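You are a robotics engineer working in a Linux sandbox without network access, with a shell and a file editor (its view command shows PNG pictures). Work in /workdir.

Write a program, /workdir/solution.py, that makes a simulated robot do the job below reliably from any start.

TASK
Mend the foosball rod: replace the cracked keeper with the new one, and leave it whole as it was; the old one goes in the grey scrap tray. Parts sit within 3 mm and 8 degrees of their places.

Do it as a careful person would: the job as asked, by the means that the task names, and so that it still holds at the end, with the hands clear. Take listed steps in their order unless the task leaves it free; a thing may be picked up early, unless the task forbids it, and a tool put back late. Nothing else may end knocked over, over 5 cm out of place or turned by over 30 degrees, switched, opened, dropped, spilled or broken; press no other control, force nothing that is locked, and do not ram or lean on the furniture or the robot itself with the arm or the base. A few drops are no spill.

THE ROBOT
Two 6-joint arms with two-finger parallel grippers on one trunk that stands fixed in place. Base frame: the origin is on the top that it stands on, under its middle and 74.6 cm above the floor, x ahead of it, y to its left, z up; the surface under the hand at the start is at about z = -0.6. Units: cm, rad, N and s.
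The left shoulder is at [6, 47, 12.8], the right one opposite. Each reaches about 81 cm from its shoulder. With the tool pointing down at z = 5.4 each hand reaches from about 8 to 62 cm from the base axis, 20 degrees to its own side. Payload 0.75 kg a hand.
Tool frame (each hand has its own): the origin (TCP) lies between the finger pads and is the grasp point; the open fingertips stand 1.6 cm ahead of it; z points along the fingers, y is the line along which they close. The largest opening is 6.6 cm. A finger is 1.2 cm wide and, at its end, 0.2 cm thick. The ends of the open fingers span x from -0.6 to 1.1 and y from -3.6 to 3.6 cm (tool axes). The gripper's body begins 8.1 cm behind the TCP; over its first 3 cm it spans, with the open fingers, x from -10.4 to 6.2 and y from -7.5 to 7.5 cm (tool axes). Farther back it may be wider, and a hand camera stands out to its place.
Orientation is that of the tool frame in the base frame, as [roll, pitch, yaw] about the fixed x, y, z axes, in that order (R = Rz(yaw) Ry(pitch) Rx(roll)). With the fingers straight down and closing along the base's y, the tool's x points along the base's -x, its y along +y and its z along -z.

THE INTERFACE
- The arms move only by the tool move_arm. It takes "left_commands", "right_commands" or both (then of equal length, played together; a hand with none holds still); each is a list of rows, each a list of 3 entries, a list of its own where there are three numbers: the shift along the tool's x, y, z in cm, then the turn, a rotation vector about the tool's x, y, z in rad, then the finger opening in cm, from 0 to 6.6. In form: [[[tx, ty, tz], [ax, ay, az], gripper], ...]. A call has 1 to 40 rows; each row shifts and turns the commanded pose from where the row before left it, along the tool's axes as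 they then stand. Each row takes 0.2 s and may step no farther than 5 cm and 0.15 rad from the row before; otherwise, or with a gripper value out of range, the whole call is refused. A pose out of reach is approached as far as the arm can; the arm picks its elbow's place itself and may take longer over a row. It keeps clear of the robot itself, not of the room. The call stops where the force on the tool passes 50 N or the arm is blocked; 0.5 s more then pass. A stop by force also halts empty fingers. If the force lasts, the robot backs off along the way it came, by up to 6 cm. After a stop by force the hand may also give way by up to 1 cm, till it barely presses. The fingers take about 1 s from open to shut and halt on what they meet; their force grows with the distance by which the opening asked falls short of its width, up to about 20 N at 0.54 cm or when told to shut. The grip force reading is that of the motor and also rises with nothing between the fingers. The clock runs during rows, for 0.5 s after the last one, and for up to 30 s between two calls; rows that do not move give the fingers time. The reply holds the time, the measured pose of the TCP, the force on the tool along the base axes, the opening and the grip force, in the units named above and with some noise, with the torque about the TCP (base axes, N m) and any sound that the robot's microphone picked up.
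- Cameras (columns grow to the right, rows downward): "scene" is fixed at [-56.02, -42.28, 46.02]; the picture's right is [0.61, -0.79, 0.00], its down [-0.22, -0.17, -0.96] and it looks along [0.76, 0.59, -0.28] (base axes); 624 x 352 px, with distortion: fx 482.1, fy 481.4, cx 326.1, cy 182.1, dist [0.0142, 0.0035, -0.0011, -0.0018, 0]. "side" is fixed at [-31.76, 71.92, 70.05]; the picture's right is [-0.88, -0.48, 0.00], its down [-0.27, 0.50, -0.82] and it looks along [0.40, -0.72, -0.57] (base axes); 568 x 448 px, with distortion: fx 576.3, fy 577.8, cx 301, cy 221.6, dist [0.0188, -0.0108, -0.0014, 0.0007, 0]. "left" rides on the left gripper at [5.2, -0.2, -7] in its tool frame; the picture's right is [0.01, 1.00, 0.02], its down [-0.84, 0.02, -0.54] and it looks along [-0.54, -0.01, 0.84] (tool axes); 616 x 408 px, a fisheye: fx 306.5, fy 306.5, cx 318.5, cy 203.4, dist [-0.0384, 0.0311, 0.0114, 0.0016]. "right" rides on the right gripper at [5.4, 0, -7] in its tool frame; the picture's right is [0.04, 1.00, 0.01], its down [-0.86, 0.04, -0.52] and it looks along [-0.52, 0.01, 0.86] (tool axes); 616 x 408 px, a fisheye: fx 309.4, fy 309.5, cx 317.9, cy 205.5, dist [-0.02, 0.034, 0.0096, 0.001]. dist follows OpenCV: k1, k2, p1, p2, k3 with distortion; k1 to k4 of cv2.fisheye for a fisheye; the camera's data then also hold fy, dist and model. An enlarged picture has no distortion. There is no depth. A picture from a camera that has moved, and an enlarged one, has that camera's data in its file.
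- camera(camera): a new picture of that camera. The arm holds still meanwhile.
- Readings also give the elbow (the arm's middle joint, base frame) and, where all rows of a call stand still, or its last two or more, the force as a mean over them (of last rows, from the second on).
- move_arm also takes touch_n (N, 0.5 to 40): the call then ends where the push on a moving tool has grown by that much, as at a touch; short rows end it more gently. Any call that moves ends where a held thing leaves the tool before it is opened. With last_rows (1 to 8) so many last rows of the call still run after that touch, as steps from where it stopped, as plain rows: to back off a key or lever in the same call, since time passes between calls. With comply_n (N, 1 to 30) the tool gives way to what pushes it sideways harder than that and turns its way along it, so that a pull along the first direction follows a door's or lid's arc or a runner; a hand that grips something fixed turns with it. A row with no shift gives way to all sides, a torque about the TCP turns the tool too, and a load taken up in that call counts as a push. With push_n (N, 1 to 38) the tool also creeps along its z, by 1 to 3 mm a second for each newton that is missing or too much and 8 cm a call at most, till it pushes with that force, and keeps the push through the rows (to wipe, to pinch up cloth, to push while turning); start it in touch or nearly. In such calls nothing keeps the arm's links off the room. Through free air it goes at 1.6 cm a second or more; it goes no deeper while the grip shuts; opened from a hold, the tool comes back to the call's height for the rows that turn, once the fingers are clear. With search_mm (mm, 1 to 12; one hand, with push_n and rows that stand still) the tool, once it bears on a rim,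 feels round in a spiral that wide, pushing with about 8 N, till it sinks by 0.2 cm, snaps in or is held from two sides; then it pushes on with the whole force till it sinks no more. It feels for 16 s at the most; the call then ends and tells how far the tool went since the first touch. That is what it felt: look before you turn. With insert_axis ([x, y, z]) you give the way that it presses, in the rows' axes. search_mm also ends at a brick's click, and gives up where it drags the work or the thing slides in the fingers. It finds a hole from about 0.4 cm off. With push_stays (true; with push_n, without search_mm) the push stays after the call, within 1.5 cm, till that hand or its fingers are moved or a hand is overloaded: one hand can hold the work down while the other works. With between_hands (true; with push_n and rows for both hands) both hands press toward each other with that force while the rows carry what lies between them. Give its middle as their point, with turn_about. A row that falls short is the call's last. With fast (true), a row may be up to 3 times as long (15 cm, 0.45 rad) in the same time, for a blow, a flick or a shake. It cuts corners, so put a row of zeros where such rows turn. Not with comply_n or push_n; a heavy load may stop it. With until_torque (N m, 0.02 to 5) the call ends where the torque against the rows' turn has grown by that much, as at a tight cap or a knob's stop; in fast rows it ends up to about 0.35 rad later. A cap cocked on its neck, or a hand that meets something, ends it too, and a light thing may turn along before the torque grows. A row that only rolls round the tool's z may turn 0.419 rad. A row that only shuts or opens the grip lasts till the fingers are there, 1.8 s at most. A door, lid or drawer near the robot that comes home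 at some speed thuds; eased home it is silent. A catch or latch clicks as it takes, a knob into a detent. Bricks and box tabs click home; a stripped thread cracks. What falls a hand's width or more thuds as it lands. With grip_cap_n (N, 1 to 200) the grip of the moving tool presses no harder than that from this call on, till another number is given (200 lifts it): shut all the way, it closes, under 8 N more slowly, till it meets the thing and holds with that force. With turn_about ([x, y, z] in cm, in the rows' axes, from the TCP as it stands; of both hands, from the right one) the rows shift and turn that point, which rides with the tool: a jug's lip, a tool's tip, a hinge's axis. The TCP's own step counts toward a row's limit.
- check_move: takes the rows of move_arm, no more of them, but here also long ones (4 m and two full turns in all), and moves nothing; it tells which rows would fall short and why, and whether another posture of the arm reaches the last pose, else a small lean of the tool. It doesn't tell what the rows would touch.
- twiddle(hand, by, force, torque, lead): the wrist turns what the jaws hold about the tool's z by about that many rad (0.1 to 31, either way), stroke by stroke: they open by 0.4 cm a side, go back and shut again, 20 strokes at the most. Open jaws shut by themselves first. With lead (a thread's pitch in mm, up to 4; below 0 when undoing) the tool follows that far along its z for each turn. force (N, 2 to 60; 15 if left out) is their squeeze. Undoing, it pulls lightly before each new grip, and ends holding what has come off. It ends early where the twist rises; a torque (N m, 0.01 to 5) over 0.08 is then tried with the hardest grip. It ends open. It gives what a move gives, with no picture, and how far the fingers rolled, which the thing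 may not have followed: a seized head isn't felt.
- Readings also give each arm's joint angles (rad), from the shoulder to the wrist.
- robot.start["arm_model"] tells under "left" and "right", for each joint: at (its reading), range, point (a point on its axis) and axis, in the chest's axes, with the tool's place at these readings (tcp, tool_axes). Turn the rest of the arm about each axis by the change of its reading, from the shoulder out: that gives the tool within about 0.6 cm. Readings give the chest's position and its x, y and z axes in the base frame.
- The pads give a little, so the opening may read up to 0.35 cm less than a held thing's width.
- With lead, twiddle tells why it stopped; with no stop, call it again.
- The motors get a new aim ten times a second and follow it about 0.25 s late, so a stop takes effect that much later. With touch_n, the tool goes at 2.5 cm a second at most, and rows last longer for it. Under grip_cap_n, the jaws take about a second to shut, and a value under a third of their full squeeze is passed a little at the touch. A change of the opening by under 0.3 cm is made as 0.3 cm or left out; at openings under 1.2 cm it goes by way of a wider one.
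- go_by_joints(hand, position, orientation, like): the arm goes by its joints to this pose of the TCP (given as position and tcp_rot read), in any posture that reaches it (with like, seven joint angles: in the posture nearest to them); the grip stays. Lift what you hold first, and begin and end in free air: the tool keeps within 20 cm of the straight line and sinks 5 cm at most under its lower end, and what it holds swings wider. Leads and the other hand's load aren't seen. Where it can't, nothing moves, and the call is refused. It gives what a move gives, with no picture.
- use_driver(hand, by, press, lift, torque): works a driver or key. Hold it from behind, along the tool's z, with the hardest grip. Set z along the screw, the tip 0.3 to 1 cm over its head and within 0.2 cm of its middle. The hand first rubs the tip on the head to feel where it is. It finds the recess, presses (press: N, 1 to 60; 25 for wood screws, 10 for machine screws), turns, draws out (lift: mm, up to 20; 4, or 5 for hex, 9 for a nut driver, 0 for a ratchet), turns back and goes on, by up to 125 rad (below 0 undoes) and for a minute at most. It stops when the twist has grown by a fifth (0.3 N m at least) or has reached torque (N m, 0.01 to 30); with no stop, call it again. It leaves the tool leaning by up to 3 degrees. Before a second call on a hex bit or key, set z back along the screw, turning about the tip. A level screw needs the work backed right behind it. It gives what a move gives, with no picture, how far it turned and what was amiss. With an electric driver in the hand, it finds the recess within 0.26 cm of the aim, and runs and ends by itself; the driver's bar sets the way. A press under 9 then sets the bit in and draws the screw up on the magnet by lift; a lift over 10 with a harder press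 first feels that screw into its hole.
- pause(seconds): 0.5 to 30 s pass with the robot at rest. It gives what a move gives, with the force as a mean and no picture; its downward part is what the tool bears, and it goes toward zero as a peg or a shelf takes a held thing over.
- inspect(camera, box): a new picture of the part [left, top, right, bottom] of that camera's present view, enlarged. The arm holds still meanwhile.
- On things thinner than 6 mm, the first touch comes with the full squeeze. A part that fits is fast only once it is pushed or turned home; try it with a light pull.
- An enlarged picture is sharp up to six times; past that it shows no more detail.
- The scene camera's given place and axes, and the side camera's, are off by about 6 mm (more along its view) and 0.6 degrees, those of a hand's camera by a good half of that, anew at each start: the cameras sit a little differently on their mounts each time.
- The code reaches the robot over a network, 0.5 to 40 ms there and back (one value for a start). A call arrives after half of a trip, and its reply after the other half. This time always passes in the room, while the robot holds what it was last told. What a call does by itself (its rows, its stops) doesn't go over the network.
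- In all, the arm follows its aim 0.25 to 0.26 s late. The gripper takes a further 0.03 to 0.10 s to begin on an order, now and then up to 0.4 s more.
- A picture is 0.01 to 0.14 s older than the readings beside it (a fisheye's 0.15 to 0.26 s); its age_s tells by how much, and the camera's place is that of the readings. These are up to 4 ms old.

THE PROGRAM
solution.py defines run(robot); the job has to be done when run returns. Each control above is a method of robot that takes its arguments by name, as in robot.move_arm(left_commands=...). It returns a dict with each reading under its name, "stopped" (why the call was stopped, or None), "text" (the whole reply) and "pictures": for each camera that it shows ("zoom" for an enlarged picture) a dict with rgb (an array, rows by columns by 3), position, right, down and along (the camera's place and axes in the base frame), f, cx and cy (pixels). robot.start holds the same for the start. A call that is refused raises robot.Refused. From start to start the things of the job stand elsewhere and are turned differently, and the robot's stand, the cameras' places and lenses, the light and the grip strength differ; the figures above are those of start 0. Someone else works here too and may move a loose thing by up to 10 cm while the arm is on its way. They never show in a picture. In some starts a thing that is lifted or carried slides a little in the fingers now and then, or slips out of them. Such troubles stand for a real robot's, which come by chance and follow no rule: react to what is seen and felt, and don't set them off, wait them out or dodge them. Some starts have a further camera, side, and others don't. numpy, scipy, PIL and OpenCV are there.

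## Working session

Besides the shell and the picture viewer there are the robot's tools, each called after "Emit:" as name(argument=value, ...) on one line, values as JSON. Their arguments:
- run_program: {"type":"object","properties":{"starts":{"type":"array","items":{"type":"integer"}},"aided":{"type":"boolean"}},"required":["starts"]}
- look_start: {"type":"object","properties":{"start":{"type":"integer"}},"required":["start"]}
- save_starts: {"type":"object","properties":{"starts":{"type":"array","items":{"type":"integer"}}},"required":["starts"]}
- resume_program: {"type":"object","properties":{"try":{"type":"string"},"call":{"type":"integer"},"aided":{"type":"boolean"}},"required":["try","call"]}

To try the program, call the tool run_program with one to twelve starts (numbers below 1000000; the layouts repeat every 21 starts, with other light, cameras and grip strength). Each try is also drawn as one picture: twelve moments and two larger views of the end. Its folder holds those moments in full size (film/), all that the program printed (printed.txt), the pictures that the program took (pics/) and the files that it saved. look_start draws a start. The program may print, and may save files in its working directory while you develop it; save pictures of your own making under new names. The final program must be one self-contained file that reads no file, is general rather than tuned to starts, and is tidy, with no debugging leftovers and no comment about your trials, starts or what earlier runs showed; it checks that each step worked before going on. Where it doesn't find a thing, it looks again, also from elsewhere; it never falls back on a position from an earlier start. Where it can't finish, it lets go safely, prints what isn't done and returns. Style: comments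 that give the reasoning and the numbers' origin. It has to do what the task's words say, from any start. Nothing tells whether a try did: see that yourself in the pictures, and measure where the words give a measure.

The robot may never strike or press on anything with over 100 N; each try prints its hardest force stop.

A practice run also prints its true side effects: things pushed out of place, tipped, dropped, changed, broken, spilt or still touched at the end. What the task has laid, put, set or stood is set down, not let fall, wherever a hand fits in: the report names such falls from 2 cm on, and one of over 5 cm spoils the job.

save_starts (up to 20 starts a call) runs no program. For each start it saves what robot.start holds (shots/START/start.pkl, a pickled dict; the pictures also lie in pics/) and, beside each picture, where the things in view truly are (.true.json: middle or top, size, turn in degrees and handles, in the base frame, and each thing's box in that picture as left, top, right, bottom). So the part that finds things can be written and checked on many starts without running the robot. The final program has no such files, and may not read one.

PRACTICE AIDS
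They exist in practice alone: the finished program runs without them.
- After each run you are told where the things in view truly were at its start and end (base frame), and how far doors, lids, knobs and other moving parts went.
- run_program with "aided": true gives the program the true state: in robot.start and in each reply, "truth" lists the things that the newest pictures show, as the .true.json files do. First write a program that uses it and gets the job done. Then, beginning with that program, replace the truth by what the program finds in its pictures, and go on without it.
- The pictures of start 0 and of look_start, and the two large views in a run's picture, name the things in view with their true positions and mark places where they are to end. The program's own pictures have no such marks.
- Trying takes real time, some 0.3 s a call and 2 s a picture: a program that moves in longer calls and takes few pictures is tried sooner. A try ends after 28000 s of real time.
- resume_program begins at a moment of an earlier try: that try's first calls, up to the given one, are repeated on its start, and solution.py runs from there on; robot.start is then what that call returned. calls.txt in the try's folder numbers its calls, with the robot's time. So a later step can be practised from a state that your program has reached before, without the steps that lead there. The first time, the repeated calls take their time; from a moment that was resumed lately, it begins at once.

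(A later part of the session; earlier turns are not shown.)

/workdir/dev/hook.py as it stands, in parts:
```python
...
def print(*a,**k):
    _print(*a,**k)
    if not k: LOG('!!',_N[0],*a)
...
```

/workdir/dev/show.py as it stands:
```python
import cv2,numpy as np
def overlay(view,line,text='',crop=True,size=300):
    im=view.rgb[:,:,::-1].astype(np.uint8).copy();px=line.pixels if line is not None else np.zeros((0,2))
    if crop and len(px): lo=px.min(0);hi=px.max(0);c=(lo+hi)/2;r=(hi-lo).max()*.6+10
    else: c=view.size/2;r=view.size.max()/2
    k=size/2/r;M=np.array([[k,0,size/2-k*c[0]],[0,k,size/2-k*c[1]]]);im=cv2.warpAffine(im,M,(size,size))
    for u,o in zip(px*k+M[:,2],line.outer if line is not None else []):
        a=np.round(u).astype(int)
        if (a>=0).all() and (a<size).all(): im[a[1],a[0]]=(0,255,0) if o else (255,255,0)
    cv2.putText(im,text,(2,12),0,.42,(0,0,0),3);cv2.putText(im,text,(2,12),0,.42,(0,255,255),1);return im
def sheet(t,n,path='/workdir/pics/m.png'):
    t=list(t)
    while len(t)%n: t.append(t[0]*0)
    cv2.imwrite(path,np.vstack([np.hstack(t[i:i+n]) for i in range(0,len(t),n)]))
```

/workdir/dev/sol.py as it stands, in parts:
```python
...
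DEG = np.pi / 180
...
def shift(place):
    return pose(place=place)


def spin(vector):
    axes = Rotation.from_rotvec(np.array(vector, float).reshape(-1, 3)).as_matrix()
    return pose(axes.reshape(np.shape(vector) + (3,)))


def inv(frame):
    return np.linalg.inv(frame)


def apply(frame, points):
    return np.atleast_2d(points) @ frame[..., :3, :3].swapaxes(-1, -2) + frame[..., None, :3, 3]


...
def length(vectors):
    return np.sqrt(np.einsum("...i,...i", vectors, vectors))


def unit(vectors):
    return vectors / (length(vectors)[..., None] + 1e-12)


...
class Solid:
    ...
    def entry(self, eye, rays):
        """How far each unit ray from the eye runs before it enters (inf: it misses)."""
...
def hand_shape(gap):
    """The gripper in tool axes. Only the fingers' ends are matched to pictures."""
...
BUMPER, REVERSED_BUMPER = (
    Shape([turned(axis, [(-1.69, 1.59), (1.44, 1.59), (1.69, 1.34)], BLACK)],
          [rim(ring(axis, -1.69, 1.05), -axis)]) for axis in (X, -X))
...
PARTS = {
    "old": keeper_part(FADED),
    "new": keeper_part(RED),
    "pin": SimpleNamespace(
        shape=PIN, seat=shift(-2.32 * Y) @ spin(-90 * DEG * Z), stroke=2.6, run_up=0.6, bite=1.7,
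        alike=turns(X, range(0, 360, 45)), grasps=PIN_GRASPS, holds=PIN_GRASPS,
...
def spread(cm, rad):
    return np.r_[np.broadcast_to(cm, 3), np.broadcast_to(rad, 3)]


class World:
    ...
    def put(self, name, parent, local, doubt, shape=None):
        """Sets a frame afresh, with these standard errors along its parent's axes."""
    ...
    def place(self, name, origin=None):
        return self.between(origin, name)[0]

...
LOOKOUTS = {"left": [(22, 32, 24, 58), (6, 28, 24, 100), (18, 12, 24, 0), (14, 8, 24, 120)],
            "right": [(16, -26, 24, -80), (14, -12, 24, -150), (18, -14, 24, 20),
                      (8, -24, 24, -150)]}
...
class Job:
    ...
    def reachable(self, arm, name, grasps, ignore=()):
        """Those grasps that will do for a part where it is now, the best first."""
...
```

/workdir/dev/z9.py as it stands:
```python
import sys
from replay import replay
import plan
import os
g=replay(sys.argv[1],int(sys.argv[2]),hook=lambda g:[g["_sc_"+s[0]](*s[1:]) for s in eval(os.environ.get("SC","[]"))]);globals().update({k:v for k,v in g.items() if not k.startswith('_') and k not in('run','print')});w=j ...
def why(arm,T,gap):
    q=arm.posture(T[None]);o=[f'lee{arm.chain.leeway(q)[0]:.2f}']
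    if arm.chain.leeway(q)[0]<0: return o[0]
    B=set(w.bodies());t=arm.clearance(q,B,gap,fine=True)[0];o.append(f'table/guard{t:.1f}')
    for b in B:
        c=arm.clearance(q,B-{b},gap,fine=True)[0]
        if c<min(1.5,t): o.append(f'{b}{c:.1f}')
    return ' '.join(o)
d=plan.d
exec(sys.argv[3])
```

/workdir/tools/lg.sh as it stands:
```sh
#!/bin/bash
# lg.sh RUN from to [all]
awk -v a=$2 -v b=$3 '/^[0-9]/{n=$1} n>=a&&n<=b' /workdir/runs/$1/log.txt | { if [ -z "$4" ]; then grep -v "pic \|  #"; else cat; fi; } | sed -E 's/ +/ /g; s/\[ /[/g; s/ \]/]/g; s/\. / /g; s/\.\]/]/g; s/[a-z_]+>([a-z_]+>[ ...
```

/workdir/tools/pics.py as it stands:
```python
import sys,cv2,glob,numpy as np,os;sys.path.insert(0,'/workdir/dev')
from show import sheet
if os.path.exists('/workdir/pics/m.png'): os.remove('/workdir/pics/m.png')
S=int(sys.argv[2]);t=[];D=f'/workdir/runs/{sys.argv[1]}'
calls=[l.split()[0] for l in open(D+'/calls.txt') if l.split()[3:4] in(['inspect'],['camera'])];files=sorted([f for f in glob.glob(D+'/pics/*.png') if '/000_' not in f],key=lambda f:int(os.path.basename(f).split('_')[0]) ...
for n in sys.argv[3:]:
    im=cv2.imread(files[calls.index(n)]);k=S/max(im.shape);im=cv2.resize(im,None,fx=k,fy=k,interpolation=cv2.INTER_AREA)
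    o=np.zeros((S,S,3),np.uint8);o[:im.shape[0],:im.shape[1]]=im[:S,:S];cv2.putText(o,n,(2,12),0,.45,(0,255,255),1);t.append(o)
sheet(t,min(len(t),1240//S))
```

View /workdir/runs/048_start369/film.png

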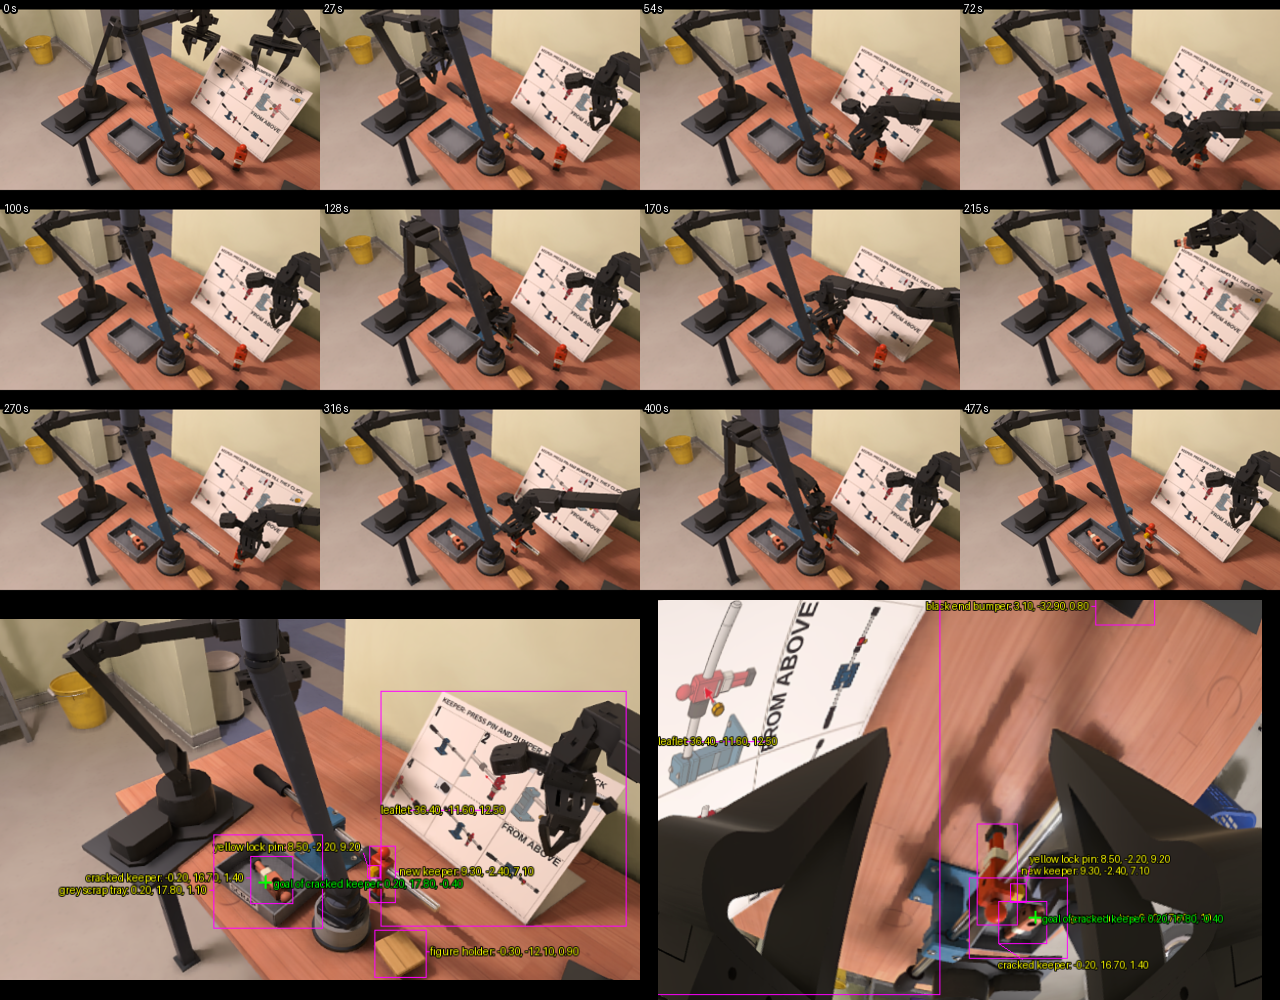

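```bash
cd /workdir && W=140 tools/lg.sh 048_start369 318 349 all | awk '/#[0-9]+ /{k++; if(k>4 && !/bumper(8[2-9]|9[0-9]|100)/) next} /pic/{k=0} {print}' | head -120; cat tools/tiles.py
```

```text
318 pic scene put_on>fetch>stayed
 #389 sc bumper97 c95 n 104 d [-0 -0.03 -0] [-0 -0.1 -0] s 0.07
319 pic side put_on>fetch>stayed
 #390 si bumper95 c84 n 132 d [-0.01 0 0] [-0.1 -0 0] s 0.07
 => stayed bumper [10.75 1.57 -8.39 -0.76 -0.08 0.58]
320 t412 r put_on>fetch>take>grip 5 p [21.4 12.4 15.16] F [-5 0 2] g 4.76 0.0
321 t417 r put_on>fetch>take>travel 20 p [24.34 1.99 -0.94] F [-6 -2 1] g 4.76 0.1
322 pic right put_on>fetch>take>stayed
 #391 ri stand87 new50 pin100 c55 n 137 d [0.01 -0.01 0.02] [-0 0 0] s 0.07
 #392 ri stand87 pin100 c56 n 78 d [0.01 -0.03 0.02] [0 0 0] s 0.07
 #393 ri bumper95 c88 n 128 d [-0.03 -0 -0.03] [-0.1 -0 0.3] s 0.3
323 pic scene put_on>fetch>take>stayed
 #394 sc bumper97 c95 n 92 d [0.03 -0 0.01] [-0 -0 -0.2] s 0.05
324 pic side put_on>fetch>take>stayed
 #395 si bumper97 c85 n 132 d [-0 0 0] [-0.1 -0 0] s 0.06
 => stayed bumper [10.74 1.57 -8.39 -0.95 -0.15 0.65]
325 pic right put_on>fetch>take>stayed
 #396 ri stand83 new48 pin100 c55 n 136 d [0 0 -0] [-0 -0 0] s 0.02
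 #397 ri stand83 pin100 c56 n 78 d [0 0 -0] [0 -0 -0] s 0.02
 #398 ri bumper94 c87 n 128 d [-0.01 0 -0.02] [0 -0 0.2] s 0.3
 => stayed bumper [10.73 1.57 -8.4 -0.93 -0.17 0.85]
326 t420 r put_on>fetch>take>settle 9 p [23.77 1.42 -4.4] F [-0 -1 5] g 4.76 0.1
327 pic right put_on>fetch>take>stayed
 #399 ri stand74 new36 c46 n 91 d [0 -0.01 -0.01] [0 -0 -0] s 0.05
 #400 ri stand84 c42 n 42 d [-0 0.01 -0.01] [0 -0 -0] s 0.05
 #401 ri bumper4 c1 n 121 d [-0.17 -0.66 -0.01] [0 0 -1] s 0.3
 => stayed bumper [10.74 1.57 -8.4 -0.93 -0.17 0.85]
328 t423 r put_on>fetch>take 13 p [25.22 1.68 2.3] F [-1 1 -6] g 4.76 0.2
329 pic right put_on>fetch>take>find>seek>find
 #402 ri stand84 new47 pin94 c58 n 153 d [0 -0 -0.01] [-0 -0 0] s 0.06
 #403 ri stand83 pin94 c61 n 88 d [0 -0.02 -0.01] [-0 -0 0] s 0.06
330 pic right put_on>fetch>take>find>seek>find
331 pic right put_on>fetch>take>find>seek>find
 #404 ri bumper19 c52 n 108 d [-0.26 0.21 0.08] [-0 -0.2 21] s 1.0
332 pic right put_on>fetch>take>find>seek>find
333 pic right put_on>fetch>take>find>seek>find
334 pic right put_on>fetch>take>find>seek>find
335 pic scene put_on>fetch>take>find>seek>find
 #405 sc stand87 new82 pin100 c69 n 113 d [0 -0 0] [-0 0 0] s 0.03
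336 pic scene put_on>fetch>take>find>seek>find
 #406 sc bumper58 c98 n 46 d [1.55 0.03 0.05] [-0 0.2 -1.9] s 1.0
 #407 sc bumper17 c67 n 45 d [1.04 -0.64 -0.11] [-0 0.2 0.7] s 1.0
 #408 sc bumper38 c61 n 57 d [0.84 -0.97 -0.06] [0 0.1 -12.8] s 1.0
 #409 sc bumper5 c75 n 51 d [2.11 1.39 -0.02] [-0 0.2 -19] s 1.0
337 pic scene put_on>fetch>take>find>seek>find
 #427 sc bumper30 c75 n 110 d [0.22 0.16 -0.07] [-0 -0 7.2] s 1.0
338 pic scene put_on>fetch>take>find>seek>find
 #428 sc bumper87 c62 n 66 d [-0.04 0.02 0.02] [-0 0.2 -1.7] s 1.0
 #429 sc bumper28 c77 n 46 d [1.28 0.22 -0.08] [-0 0.3 -6.8] s 1.0
 #430 sc bumper45 c50 n 34 d [1.08 0.92 -0.02] [0 -0.3 2.5] s 1.0
 #431 sc bumper50 c68 n 42 d [0.66 0.26 0.05] [0 -0.1 39] s 1.0
 #433 sc bumper89 c62 n 66 d [-0.04 0.01 0.01] [-0 0.2 18.1] s 1.0
 #434 sc bumper86 c61 n 65 d [-0.03 0.01 0.02] [-0 0.2 -1.8] s 1.0
 #435 sc bumper84 c76 n 49 d [-0.07 0.01 -0] [-0 0.3 -19] s 1.0
339 pic scene put_on>fetch>take>find>seek>find
340 pic scene put_on>fetch>take>find>seek>find
 => find bumper [-38.81 -10.93 -8.4 -0.13 0.12 98.09]
!! 340 Setback: the bumper doesn't show where it was.
341 t429 r recover>relax 7 p [25.19 1.67 2.38] F [-1 1 -3] g 4.76 0.2
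342 t432 r recover>withdraw 14 p [26.26 1.76 9.31] F [-1 -0 -5] g 4.76 0.1
343 t436 r retire>travel 14 p [21.4 12.32 14.9] F [5 -2 -5] g 4.76 0.1
344 pic right put_on>fetch>stayed
 #449 ri stand77 new49 pin100 c63 n 160 d [-0.01 -0.01 -0.03] [-0.1 0 -0] s 0.5
 #450 ri stand79 pin100 c68 n 93 d [0.04 0.01 0.01] [0 -0 -0] s 0.5
345 pic scene put_on>fetch>stayed
 #451 sc stand66 c59 n 26 d [-0 0 -0] [-0 -0 -0] s 0.03
 #452 sc bumper80 c75 n 53 d [0.01 -0.06 0.04] [-0 0.1 0.5] s 0.35
346 pic side put_on>fetch>stayed
 #453 si stand77 c66 n 34 d [0 -0 0] [-0 0 0] s 0.05
 #454 si bumper70 c62 n 63 d [-0 0.01 0.01] [-0 0.1 -0.4] s 0.22
 => stayed bumper [-38.76 -10.92 -8.35 -0.39 0.24 98.15]
347 pic right put_on>fetch>shift_aside>free_places>clutter
348 pic scene put_on>fetch>shift_aside>free_places>clutter
349 pic side put_on>fetch>shift_aside>free_places>clutter
!! 349 Setback: the bumper can't be taken where it lies.
import sys,pickle,cv2,glob;sys.path.insert(0,'/workdir/dev')
from show import sheet
T=pickle.load(open(glob.glob(f'/workdir/runs/{sys.argv[1]}')[0]+'/tiles.pkl','rb'))
t=[cv2.imdecode(T[int(i)],1) for i in sys.argv[2:]];sheet(t,min(4,len(t)))
```

```bash
cd /workdir && python3 tools/pics.py 048_start369 310 325 327 329 330 331 335 336 338 && cp pics/m.png pics/m1.png && python3 tools/tiles.py 048_start369 398 401 406 433 && sed -n 168,239p src/d_vision.py
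```

```text
def match(world, view, names):
    """Fits a group of bodies to a picture without changing the world. Returns the
    fit, with each body's share of silhouette that lies on an edge, or None if
    too little of them would show."""
    trial, first = search(world, view, names), world.frames[names[0]]
    if trial is None:
        return None
    for reach in 9, 5, 3:
        line = outline(world, view, names, trial)
        if line.outer.sum() < 15:
            return None
        places, beliefs, inside = view.edges_near(line, reach)
        flow = np.einsum("ni,nij->nj", line.normals, view.flow(line.points))
        rates, weights = np.zeros((len(flow), len(trial))), np.where(line.outer, 1.0, 0.5)
        for number, name in enumerate(names):
            local, motion = world.between(view.eye, name, trial)
            own = line.bodies == number
            rates[own] = flow[own] @ adjoint(local) @ motion
            # Neighbouring samples share their errors: a body counts for 20 at most.
            weights[own] *= min(0.2, 20 / max(own.sum(), 1))
        slop = np.hypot(0.7, (0.1 if first.shape.rough else 0.02) * view.f / line.points[:, 2:])
        targets = places + (rates @ trial)[:, None]
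        for width in np.geomspace(reach / 2, reach / 5, 6):
            misses, scale = targets - (rates @ trial)[:, None], np.maximum(width, slop)
            shares = beliefs * np.exp(-0.5 * (misses / scale) ** 2)
            shares *= weights[:, None] / (shares.sum(1, keepdims=True) + 0.1) / scale ** 2
            gain = np.eye(len(trial)) + world.covariance @ (rates.T * shares.sum(1)) @ rates
            trial = np.linalg.solve(gain, world.covariance @ (rates.T @ (shares * targets).sum(1)))
    hits = ramp((beliefs * (np.abs(misses) < 1.6 * slop)).max(1), 0.05, 0.3)
    groups = [line.outer & (line.bodies == number) for number in range(len(names))]
    tinted = line.outer & (line.colours != PLAIN)
    whole = outline(world, view, names, trial, margin=1e4, hiders=names)
    covariance = np.linalg.solve(gain, world.covariance)
    if first.shape.rough:  # it is placed, but mustn't calibrate anything else
        others = np.delete(np.arange(len(trial)), first.terms)
        trial[others] = 0
        covariance[np.ix_(others, others)] = world.covariance[np.ix_(others, others)]
    return SimpleNamespace(
        change=trial, covariance=covariance, shown=line.outer.sum() / whole.outer.sum(),
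        quality=hits[line.outer].mean(), colour=(inside[tinted].sum() + 1) / (tinted.sum() + 2),
        shares={name: hits[own].mean() for name, own in zip(names, groups) if own.sum() >= 15})


def guesses(world, view, names, rests, count):
    """Sweeps the first body, with what hangs on it, over the table in each of its
    ways to rest (poses in its parent), and returns the likeliest poses."""
    frame = world.frames[names[0]]
    parent, camera = world.place(frame.parent), world.place(view.eye, frame.parent)
    # Everything that either hand could reach, in steps of 0.6 cm.
    grid = np.mgrid[-14:40:0.6, -36:36:0.6, 0:1].reshape(3, -1).T
    grid = apply(inv(parent), grid) * (1, 1, 0)
    middles = apply(inv(camera), grid + rests[0][:3, 3])
    shown = (middles[:, 2] > 5) & view.holds(view.project(middles), 10)
    if not shown.any():
        return []
    step = int(np.clip(round(0.25 * view.f / np.median(middles[shown, 2])), 1, 8))
    grid, before, found = grid[shown], frame.local, []
    # An outline keeps its form over a patch that is small beside the camera's distance.
    patches = np.unique((grid - grid.min(0)) // (0.5 * np.median(middles[shown, 2])), axis=0,
                        return_inverse=True)[1].ravel()
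    for patch, rest in itertools.product(range(patches.max() + 1), rests):
        places = grid[patches == patch]
        frame.local = shift(places.mean(0)) @ rest
        line = silhouette(outline(world, view, names, None, 100, 1e4, names), 50 * len(names))
        if len(line.points) >= 10:
            moved = line.points + ((places - places.mean(0)) @ camera[:3, :3])[:, None]
            scores = view.likeness(line, view.project(moved.astype(np.float32)), step)
            found += [(scores[i], shift(places[i]) @ rest) for i in np.argsort(-scores)[:30]]
    frame.local, best = before, []
    for _, guess in sorted(found, key=lambda pair: -pair[0]):
        if len(best) < count and all(length(guess[:3, 3] - other[:3, 3]) > 3 for other in best):
            best.append(guess)
```

View /workdir/pics/m1.png

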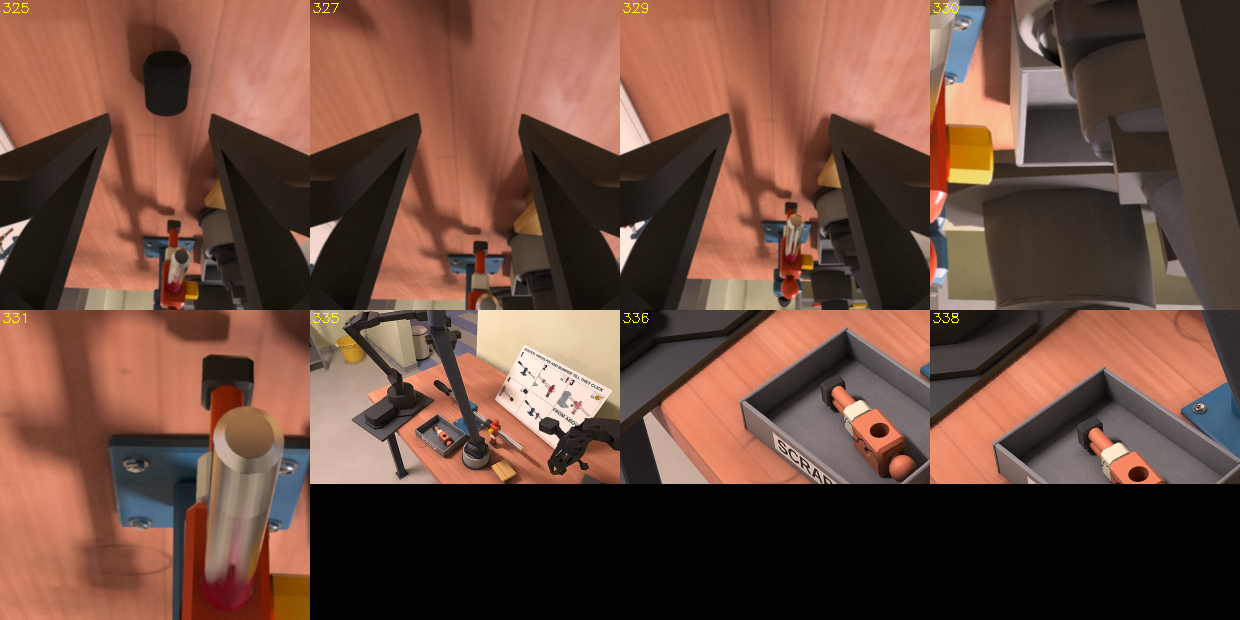

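View /workdir/pics/m.png

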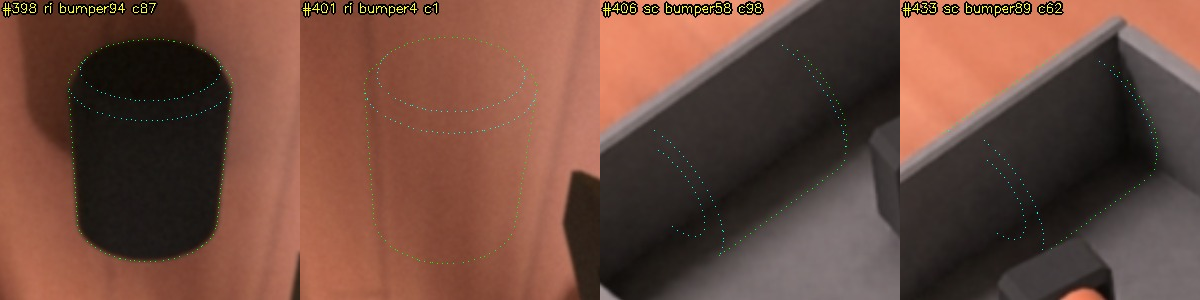

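```bash
cd /workdir/dev; export OMP_NUM_THREADS=1; cat > cov.py <<'E'
import pickle
S=w.place('stand');w.frames['bumper'].shape=None
xs=np.arange(-8,26,2.);ys=np.arange(-38,-9,2.)
def lookout(h,n):
    x,y,z,hd=LOOKOUTS[h][n] if isinstance(n,int) else n;return shift((x,y,z))@spin(hd*DEG*Z)@spin(np.pi*X)
def sees(T,p):
    cam=T@w.mounts['right'];pts=p+1.9*np.array([[1,0,0],[-1,0,0],[0,1,0],[0,-1,0],[0,0,0]]);l=apply(inv(cam),pts)
    px=309*np.arctan2(length(l[:,:2]),l[:,2])[:,None]*unit(l[:,:2]);ok=(np.abs(px)<195).all(1)
    for P,sh in [(T,hand_shape(6.6))]+[(w.place(b),w.frames[b].shape) for b in('post','stand')]:
        eye=inv(P)@cam
        for so in sh.solids: ok&=so.entry(eye[:3,3],unit(l)@eye[:3,:3].T)>length(l)
    return ok.sum()>=5
print('parked',apply(S,np.array([23.3,1.55,-8.4])).round(1))
print('      '+' '.join(f'{y:7.0f}' for y in ys))
for x in xs:
    row=[]
    for y in ys:
        p=np.array([x,y,.8]);s=''.join(str(n) for n in range(4) if sees(lookout('right',n),p));k=0
        for yaw in(0,45,90,135):
            w.put('bumper','stand',inv(S)@shift(p)@spin(yaw*DEG*Z),spread(0,0),BUMPER);k+=len(job.reachable(R,'bumper',PARTS['bumper'].holds)[0])>0
        row.append(f'{s:>4}/{k}  '[:7])
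    print(f'{x:5.0f} '+' '.join(row))
E
time python3 z9.py 048_start369 346 "$(cat cov.py)" 2>&1 | tail -20 | cut -c1-190
```

```text
Setback: the bumper doesn't show where it was.
parked [[  5.  -25.3   0.8]]
          -38     -36     -34     -32     -30     -28     -26     -24     -22     -20     -18     -16     -14     -12     -10
   -8    2/3     2/4     2/4     2/4     2/4     2/4     2/4     2/4     2/4     2/4     2/4     2/4     2/4     2/4     2/4 
   -6    2/3     2/3     2/4     2/4     2/4     2/4     2/4     2/4     2/4     2/4     2/4     2/4     2/4     2/4     2/4 
   -4    2/3     2/3     2/4     2/4     2/4     2/4     2/4     2/4    02/4    02/4     2/4     2/4     2/4     2/4     2/4 
   -2    2/1     2/3     2/4     2/4     2/4     2/4    02/4    02/4    02/4    02/4     2/4     2/4     3/4     3/4     3/4 
    0     /0     2/2     2/4    02/4    02/4    02/4    02/4    02/4    02/4     2/4     2/4     3/4     3/4     3/3     3/2 
    2     /0      /0     2/3    02/4    02/4    02/4    02/4    02/4    02/4     2/4    23/4     3/4     3/3     3/3     3/3 
    4     /0      /0      /3     2/4    02/4    02/4    02/4    02/4    02/4   023/4    23/4    23/4   023/3   023/3    03/2 
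    6     /0      /0      /2      /3    02/4    02/4    02/4   023/4   023/4   023/4   023/4   023/4   023/3    02/3    02/2 
    8     /0      /0      /2      /3     0/3   023/4   023/4   023/4   023/4   023/4   023/4   023/4   023/3    02/3    02/3 
   10     /0      /0      /3     3/3     3/4    03/4   023/4   023/4   023/4   023/4   023/4   023/4   023/4   023/3    02/4 
   12     /0     3/0     3/3     3/3     3/4    03/4   023/4   023/4   023/4   023/4   023/4   023/4   023/4  0123/3   012/3 
   14    3/0     3/1     3/2     3/3     3/4    03/4   023/4   023/4   023/4   023/4   023/4  0123/4  0123/4  0123/4  0123/4 
   16    3/0    23/0    23/1    23/2    23/4    23/4   023/4   023/4   023/4  0123/4  0123/4  0123/4  0123/4  0123/4  0123/4 
   18    3/0     3/0    23/0    23/0    23/2    23/2   023/3  0123/4  0123/4  0123/4  0123/4  0123/4  0123/4  0123/4  0123/4 
   20    3/0     3/0     3/0    23/0   123/0   123/0  0123/1  0123/1  0123/2  0123/2  0123/3  0123/4  0123/4   013/4   013/4 
   22    3/0     3/0     3/0    23/0    12/0   123/0  0123/0  0123/0  0123/0  0123/0   013/1   013/1   013/2   013/2   013/3 
   24    3/0     3/0     3/0      /0    12/0    12/0  0123/0  0123/0   013/0   013/0   013/0   013/0    13/0    13/0    13/1 
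real	4m17.584s
user	4m15.383s
sys	0m0.970s
```

```bash
cd /workdir && grep -E "^!!|confirm tray|=> (let_go|find)" runs/048_start374/log.txt | cut -c1-150; grep -c "confirm tray False" runs/048_*/log.txt | tr '\n' ' '; echo; grep -B14 "confirm tray False 1 " runs/048_start374/log.txt | cut -c1-130 | head -50
```

```text
   => find new [-2.55  9.18 -1.36 -0.02 -0.41 13.99]
   => confirm tray True 16 [-18.53 -14.6   -9.95   0.43   0.16 175.18] [18.23 11.37  7.1 ]
   => let_go bumper [ 9.34 -1.45 -8.33 -0.38 -0.94 -0.13]
   => confirm tray False 1 [-18.54 -14.6   -9.94   0.49   0.15 175.18] False
   => confirm tray False 16 [-19.34 -14.03  -9.68   0.62   0.05  -4.37] False
   => confirm tray False 16 [-21.38 -10.87  -9.98  -0.14  -0.2   84.95] False
   => confirm tray False 16 [-18.84 -14.54  -9.89  -0.14   0.16 175.2 ] False
!! 245 Setback: the scrap tray is not to be seen.
   => confirm tray False 16 [-18.52 -14.64 -10.14   0.59   0.6  174.98] False
   => confirm tray False 16 [-18.16 -14.03  -9.72   1.63   0.01 175.25] False
   => confirm tray True 16 [-18.54 -14.43 -10.09   1.61   0.16 175.26] [17.54 11.86  7.1 ]
   => confirm tray True 1 [-18.55 -14.43 -10.09   1.9    0.1  175.24] [17.54 11.86  7.1 ]
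   => let_go old [-15.91 -14.1   -7.74  -8.8   89.51   7.93]
   => let_go new [-0.02 -0.04 -0.01  1.33 -0.16  0.07]
!! 457 Setback: the new keeper has left its seat.
   => let_go new [-0.01  0.    0.01 -1.04 -0.11  0.04]
   => let_go pin [-0.02 -0.01 -0.    0.76  0.3  -0.51]
   => let_go bumper [ 0.05 -0.01  0.03 -0.43 -0.2  -0.07]
   => confirm tray False 1 [-18.55 -14.43 -10.09   1.9    0.09 175.28] False
   => confirm tray False 16 [-18.94 -13.97  -9.49  -2.19   0.   175.97] False
   => confirm tray False 16 [-18.38 -14.28  -9.97  -1.09   0.31 176.05] False
   => confirm tray False 16 [-18.15 -13.96  -9.99   1.93  -0.13 175.49] False
   => confirm tray True 16 [-18.26 -14.35  -9.94   0.43   0.18 175.4 ] [18.23 11.37  7.1 ]
!! 675 The rod is mended.
runs/048_start368/log.txt:0 runs/048_start369/log.txt:0 runs/048_start370/log.txt:0 runs/048_start371/log.txt:0 runs/048_start372/log.txt:0 runs/048_start373/log.txt:0 runs/048_start374/log.txt:10 runs/048_start375/log.txt:0 runs/048_start376/log.txt:0 runs/048_start377/log.txt:0 
168 pic side step>take_off>check_hold>remeasure
       #243 si old93 c72 n 30 d [-0.   -0.01  0.01] [0. 0. 0.] s 0.08
   => check_hold old [15.41  0.38  0.01 -0.07 -0.53  0.17] hand [0.18 0.   0.6 ] x [-0.76 -0.   -0.65]
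169 t202 r step>take_off>lift 9 p [15.96  0.39  3.57] F [-3. -0. -6.] g 2.72 29.0
170 pic left step>scrap>locate_tray>_c>confirm_tray
       #244 le stand90 c88 n 25 d [0.04 0.06 0.04] [ 0.1 -0.1  0. ] s 0.11
171 pic right step>scrap>locate_tray>_c>confirm_tray
172 pic scene step>scrap>locate_tray>_c>confirm_tray
       #245 sc stand61 c81 n 77 d [-0. -0. -0.] [0. 0. 0.] s 0.05
173 pic side step>scrap>locate_tray>_c>confirm_tray
       #246 si stand83 c81 n 86 d [ 0. -0.  0.] [0. 0. 0.] s 0.06
       #247 le tray96 c92 n 76 d [ 0.05 -0.03 -0.04] [ 0.4  0.1 -0.2] s 0.31
       #248 sc tray31 c48 n 159 d [ 0.06 -0.02 -0.  ] [ 0.1  0.1 -0. ] s 0.31
       #249 si tray97 c76 n 145 d [-0.09  0.08 -0.04] [-0.1  0.5 -0.1] s 0.31
   => confirm tray False 1 [-18.54 -14.6   -9.94   0.49   0.15 175.18] False
--
590 pic side check>remeasure
       #1600 si bumper94 c90 n 124 d [-0.    0.    0.03] [-1.  -0.  -0.1] s 0.05
591 pic left check>locate_tray>_c>confirm_tray
       #1601 le stand94 c85 n 83 d [-0.  0.  0.] [0. 0. 0.] s 0.03
592 pic right check>locate_tray>_c>confirm_tray
       #1602 ri stand82 c76 n 57 d [ 0. -0.  0.] [-0.  0. -0.] s 0.03
593 pic scene check>locate_tray>_c>confirm_tray
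       #1603 sc stand50 c78 n 77 d [-0.  0. -0.] [-0.  0.  0.] s 0.04
594 pic side check>locate_tray>_c>confirm_tray
       #1604 si stand85 c83 n 86 d [ 0. -0.  0.] [0. 0. 0.] s 0.04
       #1605 le tray100 c76 n 68 d [-0.11  0.1   0.09] [-0.1  0.4 -0.2] s 0.33
       #1606 ri tray71 c75 n 66 d [-0.05  0.13 -0.02] [-0.2  0.  -0.8] s 0.33
       #1607 sc tray29 c54 n 157 d [ 0.2  -0.07 -0.03] [ 0.  -0.   1.5] s 0.33
       #1608 si tray97 c81 n 136 d [-0.24 -0.26  0.01] [-0.  -0.2  0.2] s 0.33
   => confirm tray False 1 [-18.55 -14.43 -10.09   1.9    0.09 175.28] False
```

```bash
cd /workdir && python3 tools/tiles.py 048_start374 245 247 248 249; grep -E " sc " runs/048_start374/log.txt | head -30 | cut -c1-110
```

```text
       #2 sc stand65 old88 pin100 bumper100 c86 n 227 d [ 0.44 -0.17  0.07] [0.  0.1 0.1] s 1.76
       #3 sc stand69 old90 pin100 bumper100 c87 n 238 d [0.66 3.32 0.08] [  0.5   0.1 -14.9] s 1.76
       #4 sc stand24 old0 pin0 bumper54 c43 n 224 d [-1.15  0.32  0.12] [0.1 0.4 0.3] s 1.77
       #5 sc stand22 old7 pin15 c43 n 179 d [0.35 1.44 0.47] [ 0.4 -0.  -5.8] s 1.75
       #6 sc stand16 old9 pin2 bumper79 c52 n 209 d [-2.09 -0.5   1.  ] [ 0.1  0.7 10.6] s 1.75
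       #7 sc stand72 old94 pin100 bumper100 c86 n 244 d [ 0.01  0.01 -0.06] [-0.1  0.   0. ] s 0.24
       #8 sc stand95 old93 pin94 bumper99 c90 n 298 d [ 0.04 -0.03  0.06] [-0.2  0.1 -0. ] s 0.19
       #14 sc stand68 old77 bumper96 c76 n 134 d [ 0.   -0.    0.01] [ 0. -0. -0.] s 0.15
       #15 sc new95 c60 n 80 d [ 0.3   0.33 -0.03] [ -0.1  -0.4 -15.7] s 1.0
       #16 sc new48 c43 n 91 d [ 0.4   0.1  -0.05] [-0.5  0.  13.7] s 1.0
       #17 sc new52 c48 n 83 d [ 0.49 -0.04 -0.04] [ 0.1 -0.8 -3.2] s 1.0
       #18 sc new47 c48 n 84 d [ 0.28 -0.22  0.02] [ 0.6  0.3 11. ] s 1.0
       #19 sc new43 c44 n 93 d [ 0.04 -0.35 -0.01] [0.4 1.  9.1] s 1.0
       #20 sc new97 c63 n 84 d [-0.09 -0.43 -0.02] [ 0.   0.4 14. ] s 1.0
       #21 sc new17 c6 n 43 d [ 0.06  2.05 -2.72] [-1.8 -0.2  0.1] s 1.0
       #22 sc new28 c8 n 96 d [1.75 0.51 0.  ] [-0.3 -0.8  0.1] s 1.0
       #23 sc new29 c25 n 85 d [ 0.04 -0.22 -0.54] [-3.1  0.2 -0.1] s 1.0
       #24 sc new31 c10 n 94 d [ 0.77 -3.21  0.06] [-0.5  0.2  7. ] s 1.0
       #25 sc new21 c20 n 101 d [ 3.56  0.68 -0.07] [-0.5 -0.1  3.1] s 1.0
       #26 sc new32 c7 n 87 d [-2.63 -2.05  0.11] [ 0.4  0.1 -6. ] s 1.0
       #27 sc new27 c14 n 96 d [-3.35 -0.46  0.09] [-0.1  0.5 11.3] s 1.0
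       #28 sc new25 c16 n 99 d [ 0.27 -3.95 -0.07] [-0.4  0.1  8.6] s 1.0
       #29 sc new22 c14 n 95 d [-1.83 -3.62 -0.06] [  0.3  -0.3 -14.1] s 1.0
       #30 sc stand81 old96 c84 n 92 d [-0.01  0.03 -0.1 ] [-0.  0.  0.] s 0.14
       #31 sc new94 c64 n 85 d [-0.   -0.01 -0.02] [-0.  0. -0.] s 0.27
       #34 sc stand68 old69 bumper100 c75 n 134 d [ 0. -0.  0.] [ 0. -0.  0.] s 0.12
       #35 sc leaflet100 c99 n 138 d [-1.    0.06  0.25] [-2.   0.5 -2.3] s 1.0
       #36 sc leaflet65 c80 n 129 d [-0.26  0.52  0.17] [-1.8  0.1 -2.1] s 1.0
       #37 sc leaflet99 c99 n 138 d [1.75 1.17 0.22] [-2.1  0.5  6.8] s 1.0
       #38 sc leaflet100 c99 n 138 d [ 1.69 -1.91  0.16] [-2.   0.6  3.8] s 1.0
```

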